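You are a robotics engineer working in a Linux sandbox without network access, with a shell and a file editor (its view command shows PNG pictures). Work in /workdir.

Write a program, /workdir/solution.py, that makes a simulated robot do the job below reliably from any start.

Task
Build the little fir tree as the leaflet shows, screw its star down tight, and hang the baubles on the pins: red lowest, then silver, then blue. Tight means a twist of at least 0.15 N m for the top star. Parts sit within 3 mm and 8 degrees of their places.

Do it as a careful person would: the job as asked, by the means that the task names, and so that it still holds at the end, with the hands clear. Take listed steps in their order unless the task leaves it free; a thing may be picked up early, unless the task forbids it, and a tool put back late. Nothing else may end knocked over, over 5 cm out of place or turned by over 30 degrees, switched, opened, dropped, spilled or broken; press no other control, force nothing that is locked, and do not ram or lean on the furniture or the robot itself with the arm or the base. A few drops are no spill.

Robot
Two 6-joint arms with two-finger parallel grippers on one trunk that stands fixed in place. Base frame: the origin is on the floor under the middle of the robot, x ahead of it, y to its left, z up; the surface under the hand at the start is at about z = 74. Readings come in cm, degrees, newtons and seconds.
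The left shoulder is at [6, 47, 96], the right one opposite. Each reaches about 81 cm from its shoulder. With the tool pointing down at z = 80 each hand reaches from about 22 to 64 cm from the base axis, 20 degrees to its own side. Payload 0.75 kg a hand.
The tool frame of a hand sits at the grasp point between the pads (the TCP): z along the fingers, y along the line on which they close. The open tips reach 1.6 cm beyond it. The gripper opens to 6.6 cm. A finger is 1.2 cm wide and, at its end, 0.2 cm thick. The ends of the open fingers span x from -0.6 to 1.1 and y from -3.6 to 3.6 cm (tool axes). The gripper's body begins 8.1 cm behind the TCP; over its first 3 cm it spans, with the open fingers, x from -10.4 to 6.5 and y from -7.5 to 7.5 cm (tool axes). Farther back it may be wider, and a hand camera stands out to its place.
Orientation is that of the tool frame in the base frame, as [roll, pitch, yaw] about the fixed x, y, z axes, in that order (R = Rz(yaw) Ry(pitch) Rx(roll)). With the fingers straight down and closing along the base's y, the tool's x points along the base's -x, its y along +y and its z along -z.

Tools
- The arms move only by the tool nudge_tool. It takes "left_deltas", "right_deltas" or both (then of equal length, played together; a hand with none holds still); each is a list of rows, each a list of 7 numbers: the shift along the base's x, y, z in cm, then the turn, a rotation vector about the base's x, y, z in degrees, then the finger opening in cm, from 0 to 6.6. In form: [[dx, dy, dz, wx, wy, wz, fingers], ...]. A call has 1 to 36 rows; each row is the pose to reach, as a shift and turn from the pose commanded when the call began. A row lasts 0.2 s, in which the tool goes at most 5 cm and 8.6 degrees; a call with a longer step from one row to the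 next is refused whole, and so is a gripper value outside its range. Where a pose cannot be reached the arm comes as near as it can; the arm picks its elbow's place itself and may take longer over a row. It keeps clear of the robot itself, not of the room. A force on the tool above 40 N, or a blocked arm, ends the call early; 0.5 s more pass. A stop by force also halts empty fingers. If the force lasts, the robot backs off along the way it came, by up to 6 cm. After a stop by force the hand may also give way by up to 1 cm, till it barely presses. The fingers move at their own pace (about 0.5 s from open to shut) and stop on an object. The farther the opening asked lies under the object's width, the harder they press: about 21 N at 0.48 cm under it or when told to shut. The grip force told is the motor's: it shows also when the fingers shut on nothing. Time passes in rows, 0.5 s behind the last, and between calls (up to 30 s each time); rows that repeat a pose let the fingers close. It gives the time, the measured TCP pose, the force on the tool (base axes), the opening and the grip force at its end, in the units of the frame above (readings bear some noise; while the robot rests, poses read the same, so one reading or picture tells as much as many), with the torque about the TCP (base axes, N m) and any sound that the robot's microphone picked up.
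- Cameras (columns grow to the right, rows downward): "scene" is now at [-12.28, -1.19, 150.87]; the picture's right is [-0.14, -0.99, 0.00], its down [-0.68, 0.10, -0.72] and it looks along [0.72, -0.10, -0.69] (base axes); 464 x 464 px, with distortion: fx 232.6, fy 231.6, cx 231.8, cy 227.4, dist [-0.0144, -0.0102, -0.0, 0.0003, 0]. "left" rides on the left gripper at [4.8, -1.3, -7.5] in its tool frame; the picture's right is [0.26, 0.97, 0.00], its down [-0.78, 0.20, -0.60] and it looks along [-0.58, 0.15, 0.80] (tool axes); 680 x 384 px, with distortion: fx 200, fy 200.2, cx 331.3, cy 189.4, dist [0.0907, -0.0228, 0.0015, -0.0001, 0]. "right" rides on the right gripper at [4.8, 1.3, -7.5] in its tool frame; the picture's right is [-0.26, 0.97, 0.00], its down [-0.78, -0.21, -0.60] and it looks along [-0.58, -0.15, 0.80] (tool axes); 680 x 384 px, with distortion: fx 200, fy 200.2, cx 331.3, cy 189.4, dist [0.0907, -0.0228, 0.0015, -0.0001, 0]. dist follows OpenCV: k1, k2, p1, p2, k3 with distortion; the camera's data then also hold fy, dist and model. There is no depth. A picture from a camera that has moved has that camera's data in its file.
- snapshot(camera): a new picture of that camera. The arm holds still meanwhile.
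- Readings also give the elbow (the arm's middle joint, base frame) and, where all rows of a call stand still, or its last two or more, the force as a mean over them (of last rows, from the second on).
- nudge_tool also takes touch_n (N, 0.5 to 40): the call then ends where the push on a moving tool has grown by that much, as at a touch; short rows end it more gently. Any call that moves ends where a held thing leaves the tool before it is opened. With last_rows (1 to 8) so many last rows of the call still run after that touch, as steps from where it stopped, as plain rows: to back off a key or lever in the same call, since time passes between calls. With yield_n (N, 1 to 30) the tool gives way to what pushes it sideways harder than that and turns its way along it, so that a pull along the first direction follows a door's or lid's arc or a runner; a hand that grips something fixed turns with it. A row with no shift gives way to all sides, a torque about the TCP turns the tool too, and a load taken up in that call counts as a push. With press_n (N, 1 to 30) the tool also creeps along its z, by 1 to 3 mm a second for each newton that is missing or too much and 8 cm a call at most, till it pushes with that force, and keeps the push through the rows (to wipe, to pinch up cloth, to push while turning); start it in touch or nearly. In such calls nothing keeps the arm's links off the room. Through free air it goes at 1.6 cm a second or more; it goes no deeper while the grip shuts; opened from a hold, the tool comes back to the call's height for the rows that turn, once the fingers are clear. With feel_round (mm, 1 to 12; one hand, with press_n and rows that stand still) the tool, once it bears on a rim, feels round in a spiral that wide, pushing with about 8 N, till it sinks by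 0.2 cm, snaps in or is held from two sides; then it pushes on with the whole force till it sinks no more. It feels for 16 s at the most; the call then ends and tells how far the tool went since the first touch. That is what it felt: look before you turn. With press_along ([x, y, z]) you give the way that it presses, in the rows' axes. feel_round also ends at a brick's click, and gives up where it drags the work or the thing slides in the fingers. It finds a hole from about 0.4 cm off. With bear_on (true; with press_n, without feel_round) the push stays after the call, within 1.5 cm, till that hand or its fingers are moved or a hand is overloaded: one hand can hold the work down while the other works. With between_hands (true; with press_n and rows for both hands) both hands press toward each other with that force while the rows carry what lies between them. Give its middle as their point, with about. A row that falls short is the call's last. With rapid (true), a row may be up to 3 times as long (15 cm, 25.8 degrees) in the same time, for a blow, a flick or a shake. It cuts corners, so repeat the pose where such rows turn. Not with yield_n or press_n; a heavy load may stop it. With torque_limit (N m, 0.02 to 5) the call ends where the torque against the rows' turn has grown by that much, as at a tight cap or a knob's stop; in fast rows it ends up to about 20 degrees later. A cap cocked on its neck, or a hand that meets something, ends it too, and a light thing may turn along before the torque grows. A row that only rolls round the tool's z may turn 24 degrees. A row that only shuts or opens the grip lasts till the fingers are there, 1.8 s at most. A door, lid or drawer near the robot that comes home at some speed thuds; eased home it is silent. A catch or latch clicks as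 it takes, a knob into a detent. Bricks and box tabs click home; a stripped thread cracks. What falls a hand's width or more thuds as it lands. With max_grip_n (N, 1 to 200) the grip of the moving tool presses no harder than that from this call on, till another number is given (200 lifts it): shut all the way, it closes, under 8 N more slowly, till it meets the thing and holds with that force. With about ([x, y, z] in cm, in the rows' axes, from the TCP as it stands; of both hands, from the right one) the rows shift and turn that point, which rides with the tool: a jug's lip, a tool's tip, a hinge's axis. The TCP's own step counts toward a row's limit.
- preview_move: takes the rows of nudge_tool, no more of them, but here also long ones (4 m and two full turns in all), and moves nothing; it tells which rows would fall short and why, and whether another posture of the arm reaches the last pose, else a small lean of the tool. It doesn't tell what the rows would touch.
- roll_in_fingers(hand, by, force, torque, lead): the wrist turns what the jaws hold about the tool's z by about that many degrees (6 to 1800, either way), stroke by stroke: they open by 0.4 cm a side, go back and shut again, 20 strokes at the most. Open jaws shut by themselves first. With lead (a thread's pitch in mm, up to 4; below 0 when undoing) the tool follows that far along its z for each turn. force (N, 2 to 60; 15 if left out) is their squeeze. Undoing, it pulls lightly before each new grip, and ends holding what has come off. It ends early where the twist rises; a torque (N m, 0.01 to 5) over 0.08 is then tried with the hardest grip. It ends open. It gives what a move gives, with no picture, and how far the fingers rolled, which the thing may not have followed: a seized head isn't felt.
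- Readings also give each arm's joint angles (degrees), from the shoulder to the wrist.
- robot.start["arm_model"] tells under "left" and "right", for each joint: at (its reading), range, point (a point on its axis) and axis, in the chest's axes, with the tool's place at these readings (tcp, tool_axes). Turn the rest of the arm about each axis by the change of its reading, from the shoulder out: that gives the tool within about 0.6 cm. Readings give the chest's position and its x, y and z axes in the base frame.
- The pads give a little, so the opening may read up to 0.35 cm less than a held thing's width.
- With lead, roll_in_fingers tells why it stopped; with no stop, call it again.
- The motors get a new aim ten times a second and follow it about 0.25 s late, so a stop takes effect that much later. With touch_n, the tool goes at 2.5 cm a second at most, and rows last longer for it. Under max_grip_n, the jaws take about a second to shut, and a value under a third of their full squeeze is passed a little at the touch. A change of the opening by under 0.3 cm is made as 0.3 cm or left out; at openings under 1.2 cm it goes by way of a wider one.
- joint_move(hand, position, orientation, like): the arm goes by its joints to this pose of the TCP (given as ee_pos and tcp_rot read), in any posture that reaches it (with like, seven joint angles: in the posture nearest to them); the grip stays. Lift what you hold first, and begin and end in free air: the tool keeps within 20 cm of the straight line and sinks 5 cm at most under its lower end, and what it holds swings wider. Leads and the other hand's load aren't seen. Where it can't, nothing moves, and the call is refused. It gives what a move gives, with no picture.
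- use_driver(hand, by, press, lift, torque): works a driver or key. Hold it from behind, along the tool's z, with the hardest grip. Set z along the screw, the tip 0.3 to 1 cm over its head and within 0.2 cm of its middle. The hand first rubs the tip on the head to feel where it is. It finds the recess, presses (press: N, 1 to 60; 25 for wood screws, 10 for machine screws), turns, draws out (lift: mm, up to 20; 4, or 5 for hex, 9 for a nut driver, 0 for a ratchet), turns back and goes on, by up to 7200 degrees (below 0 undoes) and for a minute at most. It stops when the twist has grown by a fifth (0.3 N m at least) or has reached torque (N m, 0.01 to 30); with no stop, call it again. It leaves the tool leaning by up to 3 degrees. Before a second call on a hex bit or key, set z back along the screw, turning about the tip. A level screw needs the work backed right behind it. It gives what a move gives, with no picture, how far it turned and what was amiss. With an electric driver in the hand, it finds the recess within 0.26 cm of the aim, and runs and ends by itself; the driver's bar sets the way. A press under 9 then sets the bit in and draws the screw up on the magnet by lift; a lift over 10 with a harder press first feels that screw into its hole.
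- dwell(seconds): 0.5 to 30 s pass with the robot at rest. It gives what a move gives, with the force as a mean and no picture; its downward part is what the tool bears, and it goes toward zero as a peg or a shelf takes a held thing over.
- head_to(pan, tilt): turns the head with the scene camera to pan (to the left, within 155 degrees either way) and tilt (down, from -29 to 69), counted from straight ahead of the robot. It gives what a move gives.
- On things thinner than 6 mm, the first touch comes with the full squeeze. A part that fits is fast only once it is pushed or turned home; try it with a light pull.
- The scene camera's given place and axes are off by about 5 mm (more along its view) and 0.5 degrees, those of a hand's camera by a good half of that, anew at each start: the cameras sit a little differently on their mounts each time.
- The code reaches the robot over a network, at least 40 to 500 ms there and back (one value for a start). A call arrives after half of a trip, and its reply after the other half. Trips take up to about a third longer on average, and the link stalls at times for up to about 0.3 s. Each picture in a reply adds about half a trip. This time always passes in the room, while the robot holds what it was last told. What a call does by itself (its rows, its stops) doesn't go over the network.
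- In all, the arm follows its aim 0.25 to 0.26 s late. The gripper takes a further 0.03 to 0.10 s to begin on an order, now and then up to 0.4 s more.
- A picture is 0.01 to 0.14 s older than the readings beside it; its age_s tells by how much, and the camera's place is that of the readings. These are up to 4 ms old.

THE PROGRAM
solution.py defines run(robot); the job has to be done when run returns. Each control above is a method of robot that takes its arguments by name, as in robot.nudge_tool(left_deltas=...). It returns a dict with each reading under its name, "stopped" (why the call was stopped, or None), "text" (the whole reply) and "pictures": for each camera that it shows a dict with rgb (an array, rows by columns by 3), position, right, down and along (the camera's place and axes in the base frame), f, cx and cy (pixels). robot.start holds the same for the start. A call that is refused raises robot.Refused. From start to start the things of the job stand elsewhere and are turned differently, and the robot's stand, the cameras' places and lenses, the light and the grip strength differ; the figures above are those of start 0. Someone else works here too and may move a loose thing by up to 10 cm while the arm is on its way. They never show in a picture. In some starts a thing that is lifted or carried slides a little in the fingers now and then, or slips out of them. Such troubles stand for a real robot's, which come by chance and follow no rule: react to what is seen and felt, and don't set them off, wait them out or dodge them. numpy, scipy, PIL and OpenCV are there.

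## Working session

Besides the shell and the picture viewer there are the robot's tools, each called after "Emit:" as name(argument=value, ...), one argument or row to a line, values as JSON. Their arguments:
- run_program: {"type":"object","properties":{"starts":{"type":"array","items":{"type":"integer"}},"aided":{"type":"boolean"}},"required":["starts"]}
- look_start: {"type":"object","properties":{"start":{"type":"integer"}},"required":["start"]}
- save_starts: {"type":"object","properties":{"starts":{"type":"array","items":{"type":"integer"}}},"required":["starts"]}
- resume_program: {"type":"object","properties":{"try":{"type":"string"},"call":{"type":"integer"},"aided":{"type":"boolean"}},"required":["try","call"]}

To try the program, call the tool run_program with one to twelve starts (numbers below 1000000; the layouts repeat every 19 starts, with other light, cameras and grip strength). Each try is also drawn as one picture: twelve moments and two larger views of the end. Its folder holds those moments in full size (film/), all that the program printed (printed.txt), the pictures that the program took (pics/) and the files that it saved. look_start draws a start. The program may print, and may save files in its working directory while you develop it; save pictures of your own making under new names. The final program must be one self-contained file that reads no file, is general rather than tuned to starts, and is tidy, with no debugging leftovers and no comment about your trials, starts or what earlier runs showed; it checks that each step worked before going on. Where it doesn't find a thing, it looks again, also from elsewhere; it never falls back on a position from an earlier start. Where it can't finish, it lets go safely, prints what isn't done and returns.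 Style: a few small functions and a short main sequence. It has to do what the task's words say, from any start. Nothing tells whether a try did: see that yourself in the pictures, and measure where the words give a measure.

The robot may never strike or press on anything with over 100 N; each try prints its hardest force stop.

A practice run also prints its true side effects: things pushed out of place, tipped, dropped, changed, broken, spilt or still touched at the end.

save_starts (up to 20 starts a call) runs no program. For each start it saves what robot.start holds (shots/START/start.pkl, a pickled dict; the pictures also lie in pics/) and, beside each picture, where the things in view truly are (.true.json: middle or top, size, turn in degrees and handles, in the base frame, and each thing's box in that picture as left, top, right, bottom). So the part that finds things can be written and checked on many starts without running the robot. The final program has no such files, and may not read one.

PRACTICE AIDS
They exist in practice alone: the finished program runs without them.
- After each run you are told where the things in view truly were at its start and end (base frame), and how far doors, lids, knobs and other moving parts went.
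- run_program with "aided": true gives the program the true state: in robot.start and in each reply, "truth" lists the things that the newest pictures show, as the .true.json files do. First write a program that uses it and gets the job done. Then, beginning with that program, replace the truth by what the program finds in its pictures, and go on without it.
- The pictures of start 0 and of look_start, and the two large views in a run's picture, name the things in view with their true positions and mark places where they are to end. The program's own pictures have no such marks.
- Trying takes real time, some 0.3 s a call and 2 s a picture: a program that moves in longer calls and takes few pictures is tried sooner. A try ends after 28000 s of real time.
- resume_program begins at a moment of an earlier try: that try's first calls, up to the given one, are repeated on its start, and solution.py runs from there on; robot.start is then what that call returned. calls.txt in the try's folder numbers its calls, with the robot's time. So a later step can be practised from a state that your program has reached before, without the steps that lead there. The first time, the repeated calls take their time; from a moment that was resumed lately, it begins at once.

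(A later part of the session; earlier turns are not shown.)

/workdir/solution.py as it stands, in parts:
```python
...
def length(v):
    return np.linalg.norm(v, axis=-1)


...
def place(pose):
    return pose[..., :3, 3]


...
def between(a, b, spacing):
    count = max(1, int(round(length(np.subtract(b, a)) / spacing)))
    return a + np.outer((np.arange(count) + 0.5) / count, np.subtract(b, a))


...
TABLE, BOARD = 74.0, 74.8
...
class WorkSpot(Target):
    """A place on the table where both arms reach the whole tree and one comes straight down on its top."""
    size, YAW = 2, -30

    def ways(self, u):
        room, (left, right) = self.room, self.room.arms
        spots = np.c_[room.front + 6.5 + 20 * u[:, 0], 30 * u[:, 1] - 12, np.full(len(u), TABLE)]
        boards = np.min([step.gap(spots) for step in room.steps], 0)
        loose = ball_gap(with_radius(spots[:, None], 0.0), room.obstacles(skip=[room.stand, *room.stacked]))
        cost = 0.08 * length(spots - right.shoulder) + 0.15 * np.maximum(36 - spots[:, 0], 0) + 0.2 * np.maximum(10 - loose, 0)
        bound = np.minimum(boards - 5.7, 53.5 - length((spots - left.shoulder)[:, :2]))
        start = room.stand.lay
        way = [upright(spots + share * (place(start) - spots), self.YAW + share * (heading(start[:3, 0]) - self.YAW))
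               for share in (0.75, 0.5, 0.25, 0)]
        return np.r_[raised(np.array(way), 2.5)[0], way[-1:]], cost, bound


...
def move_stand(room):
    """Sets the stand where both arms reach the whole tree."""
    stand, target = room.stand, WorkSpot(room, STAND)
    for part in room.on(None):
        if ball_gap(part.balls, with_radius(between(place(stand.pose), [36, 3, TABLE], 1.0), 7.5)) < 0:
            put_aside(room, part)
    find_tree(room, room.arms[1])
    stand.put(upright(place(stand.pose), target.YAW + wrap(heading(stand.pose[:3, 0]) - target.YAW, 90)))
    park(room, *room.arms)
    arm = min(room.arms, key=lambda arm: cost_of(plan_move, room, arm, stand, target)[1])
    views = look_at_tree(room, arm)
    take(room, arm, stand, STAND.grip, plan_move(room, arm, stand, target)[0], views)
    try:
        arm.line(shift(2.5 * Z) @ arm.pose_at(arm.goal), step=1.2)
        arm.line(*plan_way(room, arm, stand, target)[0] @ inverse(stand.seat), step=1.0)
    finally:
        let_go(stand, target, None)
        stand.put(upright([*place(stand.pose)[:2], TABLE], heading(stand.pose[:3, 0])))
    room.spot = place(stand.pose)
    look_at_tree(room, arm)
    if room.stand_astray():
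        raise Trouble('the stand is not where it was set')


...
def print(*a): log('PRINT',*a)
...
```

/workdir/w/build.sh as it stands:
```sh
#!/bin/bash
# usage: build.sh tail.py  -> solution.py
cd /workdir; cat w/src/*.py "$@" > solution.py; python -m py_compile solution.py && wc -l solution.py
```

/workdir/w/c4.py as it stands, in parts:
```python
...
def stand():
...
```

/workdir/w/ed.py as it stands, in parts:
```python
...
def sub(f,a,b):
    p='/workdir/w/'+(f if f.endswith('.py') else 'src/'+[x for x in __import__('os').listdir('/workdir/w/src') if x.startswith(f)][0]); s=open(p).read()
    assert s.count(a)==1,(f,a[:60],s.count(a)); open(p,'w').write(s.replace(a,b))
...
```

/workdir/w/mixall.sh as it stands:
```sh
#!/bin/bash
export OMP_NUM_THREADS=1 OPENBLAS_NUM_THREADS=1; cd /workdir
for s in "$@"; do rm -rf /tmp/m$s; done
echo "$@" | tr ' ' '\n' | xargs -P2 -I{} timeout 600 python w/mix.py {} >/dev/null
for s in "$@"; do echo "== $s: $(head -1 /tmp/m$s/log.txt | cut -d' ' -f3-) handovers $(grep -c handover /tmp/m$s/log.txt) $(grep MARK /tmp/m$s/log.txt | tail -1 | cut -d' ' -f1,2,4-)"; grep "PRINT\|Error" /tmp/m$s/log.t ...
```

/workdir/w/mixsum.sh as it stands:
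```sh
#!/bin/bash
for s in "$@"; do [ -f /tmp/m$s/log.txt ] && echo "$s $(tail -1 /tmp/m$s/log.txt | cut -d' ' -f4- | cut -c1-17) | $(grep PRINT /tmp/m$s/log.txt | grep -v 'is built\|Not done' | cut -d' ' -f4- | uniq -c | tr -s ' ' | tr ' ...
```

```bash
cd /workdir/w; cat src/20_view.py src/30_shapes.py src/45_find.py
```

```text
# ---------------------------------------------------------------- pictures

class Map:
    """An image, kept in whole numbers to save memory."""

    def __init__(self, image, kind=np.uint8, scale=1):
        self.image, self.scale = image if scale == 1 else kind(image * scale + 0.5), np.float32(scale)

    def at(self, pixels):
        """Its values at these pixels; 0 outside it."""
        flat = np.float32(pixels).reshape(-1, 2)
        values = cv2.remap(self.image, np.resize(flat, (len(flat) // 512 + 1, 512, 2)), None, cv2.INTER_LINEAR)
        channels = self.image.shape[2:]
        return values.reshape((-1,) + channels)[:len(flat)].reshape(pixels.shape[:-1] + channels) / self.scale


class View:
    """A picture and where it was taken from; `arm` is given for a hand camera."""

    def __init__(self, picture, arm=None):
        self.arm, self.rgb, self.maps = arm, np.asarray(picture['rgb'], np.uint8), {}
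        self.focal = np.array([picture['f'], picture['fy']])
        self.centre = np.array([picture['cx'], picture['cy']])
        self.distortion = np.array(picture['dist'], float)
        self.pose = camera_pose(picture)
        if arm:
            self.joints = arm.backward(self.pose @ inverse(arm.given_mount))
            self.locate()
            self.hands = [(arm.mount, arm.width, []), (inverse(arm.partner.pose) @ self.pose, arm.partner.width, BODY)]
        else:
            self.maps['clear'] = np.ones(self.rgb.shape[:2], np.uint8)

    def locate(self):
        self.pose = self.arm.pose_at(self.joints) @ self.arm.mount

    def within(self, frame):
        """The same picture, with its pose counted from that frame."""
        twin = copy.copy(self)
        twin.pose = inverse(frame) @ self.pose
        return twin

    def without(self, balls):
        """The same picture, with what lies behind these balls masked."""
        twin = copy.copy(self)
        twin.maps = {'clear': self.clear.copy()}
        for ball_, pixel in zip(balls, self.project(balls[:, :3])):
            radius = 1.3 * self.focal[0] * ball_[3] / length(ball_[:3] - self.eye)
            cv2.circle(twin.clear, pixel.astype(int).tolist(), int(min(radius, 150)), 0, -1)
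        return twin

    @property
    def eye(self):
        return place(self.pose)

    def project(self, points):
        local = (points - self.eye) @ self.pose[:3, :3]
        flat = local[..., :2] / np.maximum(local[..., 2:], 1e-3)
        r2 = (flat ** 2).sum(-1, keepdims=True)
        k1, k2, p1, p2, k3 = self.distortion
        inner = np.minimum(r2, 3.2)
        pixels = flat * (1 + inner * (k1 + inner * (k2 + inner * k3)) + 2 * (flat @ [p2, p1])[..., None]) + r2 * [p2, p1]
        return np.where(r2 < 3.2, pixels * self.focal + self.centre, -1000.0)

    def rays(self, pixels):
        """Directions of pixels in the camera's own frame."""
        flat = cv2.undistortPoints(((pixels - self.centre) / self.focal)[:, None], np.eye(3), self.distortion)
        return unit(np.c_[flat[:, 0], np.ones(len(pixels))])

    @property
    def clear(self):
        """1 where the hands don't hide the view."""
        if 'clear' not in self.maps:
            height, width = self.rgb.shape[:2]
            rays = self.rays(grid(np.arange(0, height, 4) + 1.5, np.arange(0, width, 4) + 1.5)[:, ::-1])
            hidden = False
            for lens, opening, body in self.hands:
                eye, ways = place(lens), rays @ lens[:3, :3].T
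                for side in ([1, 1, 1], [1, -1, 1]):
                    hidden = hidden | FINGER.crossed(eye * side - opening / 2 * Y, ways * side, margin=0.12)
                for hull in body:
                    hidden = hidden | hull.crossed(eye, ways, margin=0.3)
            self.maps['clear'] = cv2.resize(np.uint8(~hidden).reshape(-1, (width + 3) // 4), (width, height))
        return self.maps['clear']

    def sees(self, points):
        return Map(self.clear).at(self.project(points)) > 0

    @property
    def smooth(self):
        gains = self.arm.gains if self.arm else 1
        return np.minimum(cv2.GaussianBlur(np.float32(self.rgb), (0, 0), 0.6) * gains, 255)

    @property
    def colours(self):
        """The smoothed picture, with a fourth channel that is 1 where the fingers don't hide it."""
        if 'colours' not in self.maps:
            self.maps['colours'] = Map(np.dstack([self.smooth, self.clear]), np.uint16, 250)
        return self.maps['colours']

    @property
    def stains(self):
        """From 0 to 1: thin gold, dark spots, plain gold and green; the fifth channel marks clear pixels."""
        if 'stains' not in self.maps:
            logs = np.log(self.smooth + 8)
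            yellow, dark = logs[..., 1] - logs[..., 2], -logs[..., 0]
            wire = cv2.morphologyEx(yellow, cv2.MORPH_TOPHAT, np.ones((9, 9))) / 0.16 - 0.25
            hole = cv2.morphologyEx(dark, cv2.MORPH_TOPHAT, np.ones((35, 35))) / 0.4 - 0.3
            green = np.minimum(yellow, logs[..., 1] + dark) / 0.1 - 0.2
            stains = np.dstack([wire, hole, yellow / 0.3 - 1.3, green]).clip(0, 1)
            self.maps['stains'] = Map(np.dstack([cv2.GaussianBlur(stains, (0, 0), 0.8), self.clear]), np.uint8, 250)
        return self.maps['stains']

    def edge_map(self, blur):
        """Edge strength as 1 plus a vector at twice the edge normal's angle; the third channel marks clear pixels."""
        if blur not in self.maps:
            rgb = cv2.GaussianBlur(np.float32(self.rgb), (0, 0), 0.8)
            level = cv2.blur(rgb.mean(2), (5, 5)) + 25
            dx, dy = (cv2.Sobel(rgb, -1, k, 1 - k) / 8 for k in (1, 0))
            xx, xy, yy = ((a * b).sum(2) for a, b in ((dx, dx), (dx, dy), (dy, dy)))
            field = np.dstack([xx - yy, 2 * xy]) * (self.clear / (xx + yy + (0.05 * level) ** 2))[..., None]
            field = cv2.GaussianBlur(field, (0, 0), blur) if blur else field
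            self.maps[blur] = Map(np.dstack([1 + field, self.clear]), np.uint8, 125)
        return self.maps[blur]


# ------------------------------------------------------------- calibration

def match_features(views):
    """Pairs of sightings of one spot: two view numbers and two rays each."""
    sift = cv2.SIFT_create(1500, contrastThreshold=0.01, enable_precise_upscale=True)
    found = []
    for view in views:
        grey = cv2.cvtColor(view.rgb, cv2.COLOR_RGB2GRAY)
        spots, codes = sift.detectAndCompute(grey, view.clear.astype(np.uint8))
        codes = np.sqrt(codes / codes.sum(1, keepdims=True))
        found.append((view.rays(np.array([spot.pt for spot in spots])), codes))
    pairs = []
    for i, j in itertools.combinations(range(len(views)), 2):
        (rays_i, codes_i), (rays_j, codes_j) = found[i], found[j]
        gap = 1 - codes_i @ codes_j.T
        best, two = gap.argmin(1), np.partition(gap, 1, axis=1)[:, :2]
        keep = (two[:, 0] < 0.6 * two[:, 1]) & (gap.argmin(0)[best] == np.arange(len(best)))
        if keep.sum() >= 8:
            pairs.append(np.c_[np.tile([i, j], (keep.sum(), 1)), rays_i[keep], rays_j[best[keep]]])
    return np.concatenate(pairs)


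def sight_lines(views, pairs):
    poses = np.array([view.pose for view in views])
    first, second = poses[pairs[:, 0].astype(int)], poses[pairs[:, 1].astype(int)]
    return (place(first), np.einsum('nij,nj->ni', first[:, :3, :3], pairs[:, 2:5]),
            place(second), np.einsum('nij,nj->ni', second[:, :3, :3], pairs[:, 5:8]))


def miss(views, pairs):
    """By how many degrees each pair's lines of sight miss one another."""
    eye_a, a, eye_b, b = sight_lines(views, pairs)
    across_a, across_b = np.cross(eye_b - eye_a, a), np.cross(eye_b - eye_a, b)
    return np.degrees((across_a * b).sum(1) / np.hypot(length(across_a), length(across_b)))


def calibrate(arms, views):
    """Finds the joint offsets and camera mounts that make the pictures agree."""
    pairs = match_features(views)
    spread = np.tile([1.5, 0.7, 0.7, 3, 3, 3] + [0.3] * 6, 2)

    def apply(x):
        for arm, values in zip(arms, x.reshape(2, 12)):
            arm.offsets, arm.mount = values[:6], moved(arm.given_mount, values[6:])
        for view in views:
            view.locate()
        return miss(views, pairs)

    x = np.zeros(24)
    for scale in np.geomspace(3, 0.1, 10).tolist() + [0.1] * 6:
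        errors = apply(x)
        slopes = np.array([(apply(x + step) - errors) / 0.01 for step in 0.01 * np.eye(24)]).T
        weights = 1 / (1 + (errors / scale) ** 2) ** 2 / 0.3 ** 2
        x = x - np.linalg.solve(slopes.T @ (slopes * weights[:, None]) + np.diag(spread ** -2),
                                slopes.T @ (weights * errors) + x / spread ** 2)
    apply(x)


# ------------------------------------------------------------------ shapes
# A shape is a list of edge samples. A row holds a point, the edge's direction, the
# normals of the two faces that meet there, a radius (for round bodies) and a weight.
# A round body's edge shows from all sides, unless its "normals" are made by `shadowed`.

def edges(points, directions, face=0.0, other=0.0, radius=0.0, weight=1.0):
    rows = np.zeros((len(points), 14))
    rows[:, 0:3], rows[:, 3:6], rows[:, 6:9], rows[:, 9:12] = points, unit(directions), face, other
    rows[:, 12], rows[:, 13] = radius, weight
    return rows


def rod(a, b, radius, spacing=0.3):
    points = between(a, b, spacing)
    return np.concatenate([edges(points, np.subtract(b, a), radius=r) for r in (radius, -radius)])


def ball(radius, count=40):
    return edges(np.zeros((count, 3)), directions(count), radius=radius)


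def directions(count):
    """Evenly spread unit vectors."""
    k = np.arange(count)
    z = 1 - (2 * k + 1) / count
    return np.c_[np.sqrt(1 - z * z) * np.cos(2.39996 * k), np.sqrt(1 - z * z) * np.sin(2.39996 * k), z]


def rim(radius, z, rise, other_rise, count=20, weight=1.0):
    """A circular edge between two faces whose normals rise by so many degrees."""
    out = circle(1, 0, count)
    faces = [out * np.cos(a) + Z * np.sin(a) for a in np.radians([rise, other_rise])]
    return edges(circle(radius, z, count), np.cross(Z, out), *faces, weight=weight)


def contour(corners, z, up, spacing, walls=True, weight=1.0):
    """The edges of a level face, given anticlockwise; `up` is 1 or -1."""
    corners = np.c_[corners, np.full(len(corners), z)]
    sides = zip(corners, np.roll(corners, -1, 0))
    return np.concatenate([edges(between(a, b, spacing), b - a, up * Z, unit(np.cross(b - a, Z)) if walls else up * Z,
                                 weight=weight) for a, b in sides])


def slab(corners, low, high, spacing):
    return np.r_[contour(corners, high, 1, spacing), contour(corners, low, -1, spacing)]


def posed(shape, pose):
    vectors = shape[:, 3:12].reshape(-1, 3) @ pose[:3, :3].T
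    return np.c_[carry(pose, shape[:, :3]), vectors.reshape(-1, 9), shape[:, 12:]]


def shadowed(points, radius):
    """Vectors whose product with the way to the eye is under -1 where a ball at the origin hides these points."""
    return points / np.sqrt(length(points) ** 2 - radius ** 2)[:, None]


def mirrored(half):
    """A full outline from its first quarter."""
    right = np.r_[np.array(half) * [1, -1], np.array(half)[::-1]]
    return np.r_[right, -right]


def outline(shape, poses, eye):
    """Where the edges show from `eye`: points, directions across and along them, and weights."""
    sight = unit(carry(inverse(poses), eye[None]) - shape[:, :3])
    facing = np.maximum((sight * shape[:, 6:9]).sum(-1), (sight * shape[:, 9:12]).sum(-1))
    weights = shape[:, 13] * (facing > np.where(shape[:, 12], -1, 0.05))
    across = unit(np.cross(shape[:, 3:6], sight))
    axes = np.swapaxes(poses[..., :3, :3], -1, -2)
    points = carry(poses, shape[:, :3] + shape[:, 12:13] * across)
    return points, across @ axes, np.cross(sight, across) @ axes, weights


def evidence(shape, poses, views, blur=0):
    """How well the pictures show the shape at each pose (up to 1), and how many views of it that rests on."""
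    total, count = 0.0, 0.0
    for view in views:
        points, _, along, weights = outline(shape, poses, view.eye)
        pixels = view.project(points)
        run = unit(view.project(points + 0.05 * along) - pixels)
        found = view.edge_map(blur).at(pixels) - np.float32([1, 1, 0])
        weights = weights * found[..., 2] * np.minimum(1, 20 / length(points - view.eye)) ** 2
        match = found[..., 0] * (run[..., 1] ** 2 - run[..., 0] ** 2) - found[..., 1] * 2 * run[..., 0] * run[..., 1]
        total, count = total + (weights * match).sum(-1), count + weights.sum(-1)
    whole = 0.6 * shape[:, 13].sum()
    return total / (count + 0.4 * whole), count / whole


def best_of(shape, poses, views, blur):
    poses = poses.reshape(-1, 4, 4)
    scores = [evidence(shape, piece, views, blur)[0] for piece in np.array_split(poses, len(poses) // 500 + 1)]
    return poses[np.concatenate(scores).argmax()]


def marks(points, stain, normal=0.0):
    """Points that show a stain, on a face with this normal or from all sides."""
    return np.c_[points, np.broadcast_to(normal, np.shape(points)), np.tile(np.eye(4)[stain], (len(points), 1))]


def staining(spots, poses, views, doubt=0.1):
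    """How much of the marks the pictures show at each pose, from 0 to 1; `doubt` counts against hidden ones."""
    total, count = 0.0, 0.0
    for view in views:
        points = carry(poses, spots[:, :3])
        facing = (unit(carry(inverse(poses), view.eye[None]) - spots[:, :3]) * spots[:, 3:6]).sum(-1)
        found = view.stains.at(view.project(points))
        visible = (facing > np.where(length(spots[:, 3:6]) == 1, 0.25, -1)) * found[..., 4]
        weights = visible * np.minimum(1, 20 / length(points - view.eye)) ** 2
        total, count = total + (weights * (found[..., :4] * spots[:, 6:]).sum(-1)).mean(-1), count + weights.mean(-1)
    return (total + 0.05) / (count + doubt)


def edge_offsets(shape, pose, view, reach):
    """For each edge in sight: its point, the way across it, how far that way it is seen, and a weight."""
    points, across, along, weights = outline(shape, pose, view.eye)
    pixel = length(points - view.eye) / view.focal[0]
    steps = np.maximum(reach, 1.8 * pixel)[:, None] * np.linspace(-1.5, 1.5, 25)
    probes = points[:, None] + steps[..., None] * across[:, None]
    colours = view.colours.at(view.project(probes + np.multiply.outer([-1, 0, 1], pixel[:, None] * along)[:, :, None])).mean(0)
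    slope = length(colours[:, 2:, :3] - colours[:, :-2, :3]) * (colours[:, 2:, 3] * colours[:, :-2, 3] > 0.99)
    slope *= (pixel / (steps[:, 2] - steps[:, 0]))[:, None] / (colours[:, 10:15, :3].mean((1, 2))[:, None] + 25)
    inner = slope[:, 1:-1]
    peaks = (inner > slope[:, :-2]) & (inner >= slope[:, 2:]) & (slope[:, :-2] * slope[:, 2:] > 0)
    merit = peaks * inner / (inner + 0.06) * np.exp(-np.linspace(-1.25, 1.25, 21) ** 2)
    row, best = np.arange(len(points)), merit.argmax(1)
    before, top, after = (slope[row, best + k] for k in range(3))
    fine = 0.5 * (after - before) / np.maximum(2 * top - before - after, 1e-6)
    offsets = steps[row, best + 2] + fine * (steps[:, 1] - steps[:, 0])
    weights = weights * merit[row, best] ** 2 / pixel ** 2
    keep = weights > 0
    return points[keep], across[keep], offsets[keep], weights[keep]


def fit(shape, pose, views, spread=(1, 1, 1, 30, 30, 30), reach=0.5, rounds=10):
    """Moves the pose until the shape's edges lie on those in the pictures, within about `spread` of the guess."""
    guess, stiffness = pose, np.asarray(spread, float) ** -2.0
    for tolerance in np.geomspace(reach, 0.08, rounds):
        sightings = [edge_offsets(shape, pose, view, tolerance) for view in views]
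        points, across, offsets, weights = map(np.concatenate, zip(*sightings))
        slopes = np.c_[across, np.radians(np.cross(points - place(pose), across))]
        strain, step = difference(pose, guess), np.zeros(6)
        for scale in (1.0, 0.5, 0.35):
            trust = 0.2 * weights / (1 + ((offsets - slopes @ step) / (scale * tolerance)) ** 2)
            step = np.linalg.solve(slopes.T @ (slopes * trust[:, None]) + np.diag(stiffness),
                                   slopes.T @ (trust * offsets) - stiffness * strain)
        pose = moved(pose, step)
    return pose




# ----------------------------------------------------------------- finding

SURE, LIKELY, POSSIBLE = 0.55, 0.35, 0.25


def nearest(views, point, count=6):
    return sorted((view for view in views if view.sees(point)), key=lambda view: length(view.eye - point))[:count]


def tints_at(points, views, within=45):
    """The colour that most pictures show at each point; NaN where none does."""
    seen = []
    for view in views:
        colours = view.colours.at(view.project(points))
        shown = (colours[..., 3] > 0.99) & (length(points - view.eye) < within)
        seen.append(np.where(shown[..., None], np.log((colours[..., [0, 2]] + 8) / (colours[..., [1]] + 8)), np.nan))
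    ranked = np.sort(seen, 0)
    return np.take_along_axis(ranked, np.isfinite(ranked).sum(0, keepdims=True) // 2, 0)[0]


def balance(arm, views):
    """Takes the colour cast out of a hand camera, going by the table's cloth and the boards."""
    tints = tints_at(grid(np.arange(30, 60), np.arange(-50, 50), [BOARD]), views)
    red, blue = np.nanpercentile(tints * [1, -1], [25, 85], axis=0).mean(0) * [1, -1] - [0.02, -0.06]
    arm.gains = np.float32(np.exp(max(red, 0, blue) - np.array([red, 0, blue])))
    for view in views:
        del view.maps['colours']


def merit(kind, pose, views):
    """How well the pictures bear out such a part at this pose: about 0.6 if true, 0.1 if not."""
    if not views:
        return 0.0
    likeness = np.nan_to_num(kind.likeness(tints_at(carry(pose, kind.core), views))).mean()
    return min(kind.shown(pose, views), evidence(kind.shape, pose, views)[0] + 0.08) * min(1.0, likeness / 0.4)


def settle(kind, poses, views, spread):
    """The pose that fits best, searched from these guesses; `spread` tells which ways it may vary."""
    for blur in (2, 1):
        best = np.resize(poses[np.argsort(-kind.shown(poses, views, blur))[:6]], (6, 4, 4))
        scatter = np.minimum(spread, [0.3] * 3 + [14] * 3) * RANDOM.random((72, 2)).repeat(3, 1)
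        poses = np.r_[best, moved(np.tile(best, (12, 1, 1)), RANDOM.normal(size=(72, 6)) * scatter)]
    return fit(kind.shape, poses[kind.shown(poses, views, 1).argmax()], views, spread, reach=0.3)


def search(kind, pose, views, spread):
    """The pose that fits best within about `spread` of this one."""
    guesses = moved(pose, RANDOM.normal(size=(1500, 6)) * spread * np.linspace(0, 1.3, 1500)[:, None])
    poses = np.array([fit(kind.shape, pose, views, spread, reach=0.3), settle(kind, guesses, views, spread)])
    strain = [length(difference(option, pose) / spread) for option in poses]
    return poses[np.argmax(kind.shown(poses, views) - 0.05 * np.minimum(strain, 2.5) - [0, 0.03])]


def find_ring(kind, pose, views):
    """A bauble's pose, turned about its ball if the ring doesn't show where it should but clearly does elsewhere."""
    before = staining(kind.marks, pose, views, doubt=1.0)
    if before > 0.3:
        return pose
    ways = directions(1200)[:, None]
    guesses = (upright(place(pose), heading(ways)) @ spin(1, angle(ways, Z)) @ spin(2, np.arange(0, 180, 20))).reshape(-1, 4, 4)
    best = guesses[np.argsort(-staining(kind.marks, guesses, views, doubt=1.0))[:30]]
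    other = settle(kind, best, views, (0.1, 0.04, 0.1, 10, 10, 10))
    return other if staining(kind.marks, other, views, doubt=1.0) > max(before + 0.18, 0.36) else pose


def peaks(kind, spots, views):
    """The spots that look most like the middle of such a part, the best first."""
    tiles, scores = np.unique(spots[:, :2] // 6, axis=0, return_inverse=True)[1].ravel(), np.zeros(len(spots))
    core = kind.core if kind.blob is not None else circle(1, 0, 6)
    for tile in range(tiles.max() + 1):
        members = np.flatnonzero(tiles == tile)
        close = nearest(views, spots[members].mean(0), 8)
        if close:
            scores[members] = np.nan_to_num(kind.likeness(tints_at(spots[members, None] + core, close))).mean(1)
            scores[scores < 0.25 * (tiles == tile)] = 0
            members = members[scores[members] > 0]
            if len(members) and kind.blob is not None:
                scores[members] = np.minimum(scores[members], 0.6) * evidence(kind.blob, shift(spots[members]), close, 2)[0]
    while scores.max() > 0.02:
        spot = spots[scores.argmax()]
        scores[length(spots - spot) < 2.2] = 0
        yield spot


def identify(kind, spot, views, count=300, again=True):
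    """The merit and the pose of such a part at about this spot, however it lies."""
    close, poses = nearest(views, spot + kind.core.mean(0)), []
    for tilt in kind.tilts if close else ():
        if kind in BAUBLES:
            start = fit(kind.blob, shift(spot), close, (0.3, 0.3, 0.1, 0.1, 0.1, 0.1), reach=0.35, rounds=4)
        else:
            start = shift(spot + RANDOM.normal(size=(count, 3)) * 0.22)
        first, last = RANDOM.uniform(0, 360, (2, count))
        if kind is STAR and tilt > 90:
            last = RANDOM.normal(90, 12, count)
        guesses = start @ spin(2, first) @ spin(1, RANDOM.normal(tilt, 9, count)) @ spin(2, last)
        lowest = (carry(guesses, kind.balls[:, :3])[..., 2] - kind.balls[:, 3]).min(1)
        if lowest.max() > TABLE - 0.6:
            poses.append(settle(kind, guesses[lowest > TABLE - 0.6], close, (1, 1, 1, 30, 30, 30)))
    if not poses:
        return 0.0, shift(spot)
    pose = poses[kind.shown(np.array(poses), close).argmax()]
    guess = merit(kind, pose, close), pose
    if again and POSSIBLE < guess[0] < SURE:
        return max(guess, identify(kind, place(pose), views, again=False), key=lambda guess: guess[0])
    return guess


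def look_alikes(kind):
    return next((family for family in (BOUGHS, [BEAD, SLEEVE]) if kind in family), [kind])


def census(kinds, floor, views, taken, least):
    """Looks for these parts above the floor points, outside the balls `taken`. Returns (kind, pose) of those found."""
    wanted, taken, guesses, found = list(kinds), list(taken), [], []

    def free(point):
        return ball_gap(with_radius(point[None], 0.35), np.array(taken)) > 0

    def accept(bar):
        for score, pose, kind in sorted(guesses, key=lambda guess: -guess[0]):
            ground = floor[length((floor - place(pose))[:, :2]).argmin(), 2]
            if score > bar and kind in wanted and free(place(pose)) and pose[2, 3] > ground - 0.1:
                wanted.remove(kind)
                taken.extend(carry_balls(pose, kind.balls))
                found.append((kind, pose))

    for kind in dict.fromkeys(kinds):
        spots = np.concatenate([floor + height * Z for height in kind.heights])
        for spot in itertools.islice(filter(free, peaks(kind, spots, views)), kinds.count(kind) + 10):
            if kind not in wanted:
                break
            readings = [(*identify(other, spot, views), other) for other in look_alikes(kind)]
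            guesses.append(max(readings, key=lambda guess: guess[0]))
            accept(SURE)
    accept(least)
    return found
```

```bash
cd /workdir/w; export OMP_NUM_THREADS=1 OPENBLAS_NUM_THREADS=1; python t43.py "[(3016,'star'),(3026,'star'),(3031,'star'),(3036,'star')]"; grep -A40 "dropped star" /tmp/m3016/log.txt | cut -c1-160
```

```text
== 3016 star [55.02  6.64 75.09] x [-0.36 -0.93  0.03] z [-0.92  0.35 -0.15] steps [20.1, 17.2, 20.2, 20.3] leaf 7.0 front 25.0 stand [36.01  4.65 74.  ]
  neighbours [('silver bauble', 25.3), ('blue bauble', 29.8), ('blue bauble', 36.8)]
  reach 72.7
  ease -0.79 reachable 0 gaps table,leaf,L,R,r1,r2,others,self  
  aside cost inf
  ease -0.12 reachable 0 gaps table,leaf,L,R,r1,r2,others,self  
  aside cost inf
== 3026 star [27.14  6.33 74.95] x [-0.5  -0.87 -0.  ] z [-0.86  0.49 -0.12] steps [19.1, 12.8, 15.8, 15.8] leaf 34.9 front 24.5 stand [35.98  4.51 74.  ]
  neighbours [('blue bauble', 31.0), ('silver bauble', 40.8), ('red bauble', 41.8)]
  reach 57.4
  ease -3.02 reachable 3089 gaps table,leaf,L,R,r1,r2,others,self [ 0.   31.69 13.34  5.5   8.25 10.65  0.06  0.48] slack 14.2
  aside cost inf
  ease -1.00 reachable 3164 gaps table,leaf,L,R,r1,r2,others,self [ 0.34 32.03 13.15  5.94  8.42 11.5   0.29  0.47] slack 13.2
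  aside cost inf
== 3031 star [28.26  8.11 74.95] x [ 0.56 -0.83 -0.  ] z [-0.82 -0.56 -0.12] steps [13.2, 25.5, 28.5, 28.5] leaf 33.2 front 24.5 stand [36.01  4.51 74.  ]
  neighbours [('red bauble', 36.3), ('blue bauble', 37.6), ('red bauble', 40.6)]
  reach 44.8
  ease -2.43 reachable 5881 gaps table,leaf,L,R,r1,r2,others,self [ 0.04 30.12  7.21 15.54 18.55 19.6  -0.1  -0.04] slack 21.7
  aside cost inf
  ease -1.27 reachable 5927 gaps table,leaf,L,R,r1,r2,others,self [ 0.22 30.48  7.48 15.92 18.93 20.19  0.04  0.07] slack 23.1
  aside cost inf
== 3036 star [26.17 10.   74.95] x [-0.65  0.76 -0.  ] z [ 0.76  0.64 -0.12] steps [7.6, 29.4, 32.4, 32.4] leaf 35.8 front 24.5 stand [35.97  4.52 74.  ]
  neighbours [('blue bauble', 42.3), ('red bauble', 45.6), ('silver bauble', 47.7)]
  reach 42.1
  ease -0.83 reachable 5433 gaps table,leaf,L,R,r1,r2,others,self [ 0.47 34.3   5.43 21.38 24.36 24.4   0.55  0.4 ] slack 19.1
  aside cost inf
  ease -0.37 reachable 5504 gaps table,leaf,L,R,r1,r2,others,self [ 0.95 36.2   7.48 15.56 18.52 18.58  3.7   0.51] slack 12.3
  aside cost inf
224 286s PRINT dropped star [-4.1 13. ] 29
225 286s refit star True 0.70 [31.96 17.64 74.95] [0. 0. 0. 0. 0. 0.]
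226 286s refit star True 0.70 [31.96 17.64 74.95] [0. 0. 0. 0. 0. 0.]
226 286s plan star left cost 3.55 pitch 70
230 293s closed star left 2.6000000000000005 [-0.  0.  0.]
232 295s way cost 2.57
236 300s let go star left lag [-0.  0. -0.] f [-0.3 -1.3  0.1] 
238 303s PRINT there was no room to pick the star up
239 303s refit star True 0.70 [53.99 10.05 75.16] [0. 0. 0. 0. 0. 0.]
240 303s refit star True 0.70 [53.99 10.05 75.16] [0. 0. 0. 0. 0. 0.]
240 303s plan star left cost 2.98 pitch 54
244 309s closed star left 2.6000000000000005 [-0. -0. -0.]
246 311s way cost 2.38
250 317s let go star left lag [-0.  0. -0.] f [-0.3 -1.3  0.1] 
252 320s PRINT there was no room to pick the star up
254 321s refit star True 0.70 [55.02  6.64 75.09] [0. 0. 0. 0. 0. 0.]
255 321s refit star True 0.70 [55.02  6.64 75.09] [0. 0. 0. 0. 0. 0.]
256 321s refit red bauble True 0.70 [ 37.37 -14.75  76.1 ] [0. 0. 0. 0. 0. 0.]
256 321s plan red bauble right cost 0.65 pitch 78
260 328s closed red bauble right 2.6000000000000005 [-0. -0.  0.]
262 330s way cost 0.00
266 335s let go red bauble right lag [-0. -0.  0.] f [-0.1 -0.7 -0.3] 
268 338s PRINT there was no room to pick the star up
269 338s refit star True 0.70 [55.02  6.64 75.09] [0. 0. 0. 0. 0. 0.]
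270 338s refit star True 0.70 [55.02  6.64 75.09] [0. 0. 0. 0. 0. 0.]
271 338s refit silver bauble True 0.70 [ 30.17 -13.85  76.19] [0. 0. 0. 0. 0. 0.]
271 338s plan silver bauble right cost 0.79 pitch 89
275 345s closed silver bauble right 2.6000000000000005 [-0. -0. -0.]
277 347s way cost 0.00
281 352s let go silver bauble right lag [-0. -0. -0.] f [-0.1 -0.7 -0.3] 
283 355s PRINT there was no room to pick the star up
284 355s refit star True 0.70 [55.02  6.64 75.09] [0. 0. 0. 0. 0. 0.]
285 355s refit star True 0.70 [55.02  6.64 75.09] [0. 0. 0. 0. 0. 0.]
286 355s refit silver bauble True 0.70 [ 51.02 -21.88  76.39] [0. 0. 0. 0. 0. 0.]
286 355s plan silver bauble right cost 0.58 pitch 86
290 362s closed silver bauble right 2.6000000000000005 [-0. -0. -0.]
292 364s way cost 0.00
296 369s let go silver bauble right lag [-0. -0. -0.] f [-0.1 -0.7 -0.3] 
298 372s PRINT there was no room to pick the star up
299 372s refit star True 0.70 [55.02  6.64 75.09] [0. 0. 0. 0. 0. 0.]
300 372s refit star True 0.70 [55.02  6.64 75.09] [0. 0. 0. 0. 0. 0.]
```

```bash
cd /workdir; w/build.sh; grep -n "LOG\|pickle\|open(\|truth\|TODO\|start [0-9]\|debug" solution.py; awk 'length>128{print FILENAME": "FNR": "length}' solution.py | head -20; awk '{ if (length>120) n++ } END {print n" lines over 120"}' solution.py; python - <<'E'
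import re,ast
s=open('/workdir/solution.py').read()
print([ (s[:m.start()].count('\n')+1) for m in re.finditer(r'\n{4,}',s)])
t=ast.parse(s)
names={}
for n in ast.walk(t):
    if isinstance(n,(ast.FunctionDef,ast.ClassDef)): names[n.name]=n
for n in t.body:
    if isinstance(n,ast.Assign):
        for x in ast.walk(n.targets[0]):
            if isinstance(x,ast.Name): names[x.id]=n
for k in names:
    if len(re.findall(r'\b'+k+r'\b',s))<2: print('unused',k)
L=sorted(((n.end_lineno-n.lineno+1,n.name) for n in ast.walk(t) if isinstance(n,ast.FunctionDef)),reverse=True)
print(len(L),L[:10])
E
python -m pyflakes solution.py 2>&1 | head; grep -n "#" solution.py | grep -v "# ----" | cut -c1-170
```

```text
2229 solution.py
36 lines over 120
[697]
226 [(26, 'map_furniture'), (25, 'census'), (24, 'start_star'), (24, 'stack'), (22, 'survey'), (22, 'screw'), (22, 'refit_tree'), (22, 'plan_look'), (22, 'move_stand'), (22, 'identify')]
python3.13: No module named pyflakes
243:        for arm in self, self.partner:      # an arm at rest still creeps by millimetres
551:# A shape is a list of edge samples. A row holds a point, the edge's direction, the
552:# normals of the two faces that meet there, a radius (for round bodies) and a weight.
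553:# A round body's edge shows from all sides, unless its "normals" are made by `shadowed`.
721:    slide: float = 0.0          # how far off the middle it may be taken, along its x
722:    dip: float = 0.0            # how much deeper the fingers go than planned, at the risk of a light touch
742:    tint: tuple                 # its colour as log(red / green), log(blue / green)
743:    shape: np.ndarray           # its edges
744:    blob: np.ndarray            # edges that look alike however it lies
745:    core: np.ndarray            # points that show its colour
746:    balls: np.ndarray           # balls that cover it
747:    tilts: tuple                # the ways it may lie
748:    heights: tuple              # how high its origin may lie above the floor
750:    rise: float = 0.0           # how far it reaches below its origin when upright
752:    reach: float = 0.0          # a bough's half length
992:UNSURVEYED = [block([0, 120], [-90, 90], [0, TABLE + 6]),      # wherever the parts and the leaflet may be
1125:# A way of doing something is made from a row of numbers between 0 and 1, and the search
1126:# keeps the row whose poses leave most room. Poses come as [step along the way, row, 4, 4].
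1217:        self.part = self.arm = self.grasp = None    # what was let go there, by which arm, and from which grasp
1253:    WAY = np.array([[4, 0, 0], [2.2, 0, 0], [0.75, 0, 0], [0.7, 0, -0.25]])     # of the ring, counted from the pin's root
1501:    if by_plate and len(views) < 3:     # the hand's own camera sees it only edge-on
1509:        part.seat = find_ring(kind, part.seat, views)       # a ring can't lie inside a finger
1887:                arm.grip(0, force=6)    # a light grip lets the part line up with the post
1948:TIGHT_TWIST = 0.21      # N m as read, which includes the wrist's own friction
```

```bash
cd /workdir/w; python - <<'E'
from ed import sub
s=open('src/30_shapes.py').read(); open('src/30_shapes.py','w').write(s.rstrip('\n')+'\n')
sub('60','''    size, YAW = 2, -30
''','''    size, YAW = 2, -30
    NEAR = np.array([36, 3, TABLE])     # about where the reaches of the two arms overlap best
''')
sub('60','''        cost = 0.08 * length(spots - right.shoulder) + 0.15 * np.maximum(36 - spots[:, 0], 0) + 0.2 * np.maximum(10 - loose, 0)
''','''        cramped = 0.15 * np.maximum(self.NEAR[0] - spots[:, 0], 0) + 0.2 * np.maximum(10 - loose, 0)
        cost = 0.08 * length(spots - right.shoulder) + cramped
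''')
sub('80','between(place(stand.pose), [36, 3, TABLE], 1.0)','between(place(stand.pose), target.NEAR, 1.0)')
E
cd ..; export OMP_NUM_THREADS=1 OPENBLAS_NUM_THREADS=1; w/build.sh w/log.py w/x4.py; cd w; ./mixall.sh 1 2; ./mixsum.sh 1 2; cd ..; w/build.sh; python - <<'E'
import re
s=open('/workdir/solution.py').read()
print([ (s[:m.start()].count('\n')+1) for m in re.finditer(r'\n{4,}',s)])
E
cp -r w/src w/src_036; cp solution.py w/clean_036.py; ps aux | grep mix.py | head -3; df -h /workdir | tail -1
```

```text
2348 solution.py
== 1: layout 8 10 [40.99  2.08 74.  ] handovers 1 825 1935s 20 straighten cpu 119
== 2: layout 15 5 [42.77 -6.08 74.  ] handovers 1 811 1873s 20 straighten cpu 115
217 460s PRINT there was no room to pick the long bough up
1 The tree is built | 
2 The tree is built |  1 NR long bough up;
2229 solution.py
[]
agent    25016  0.0  0.0   4148  2524 ?        R    22:47   0:00 grep mix.py
/dev/vda        252G   13G   69G  16% /
```

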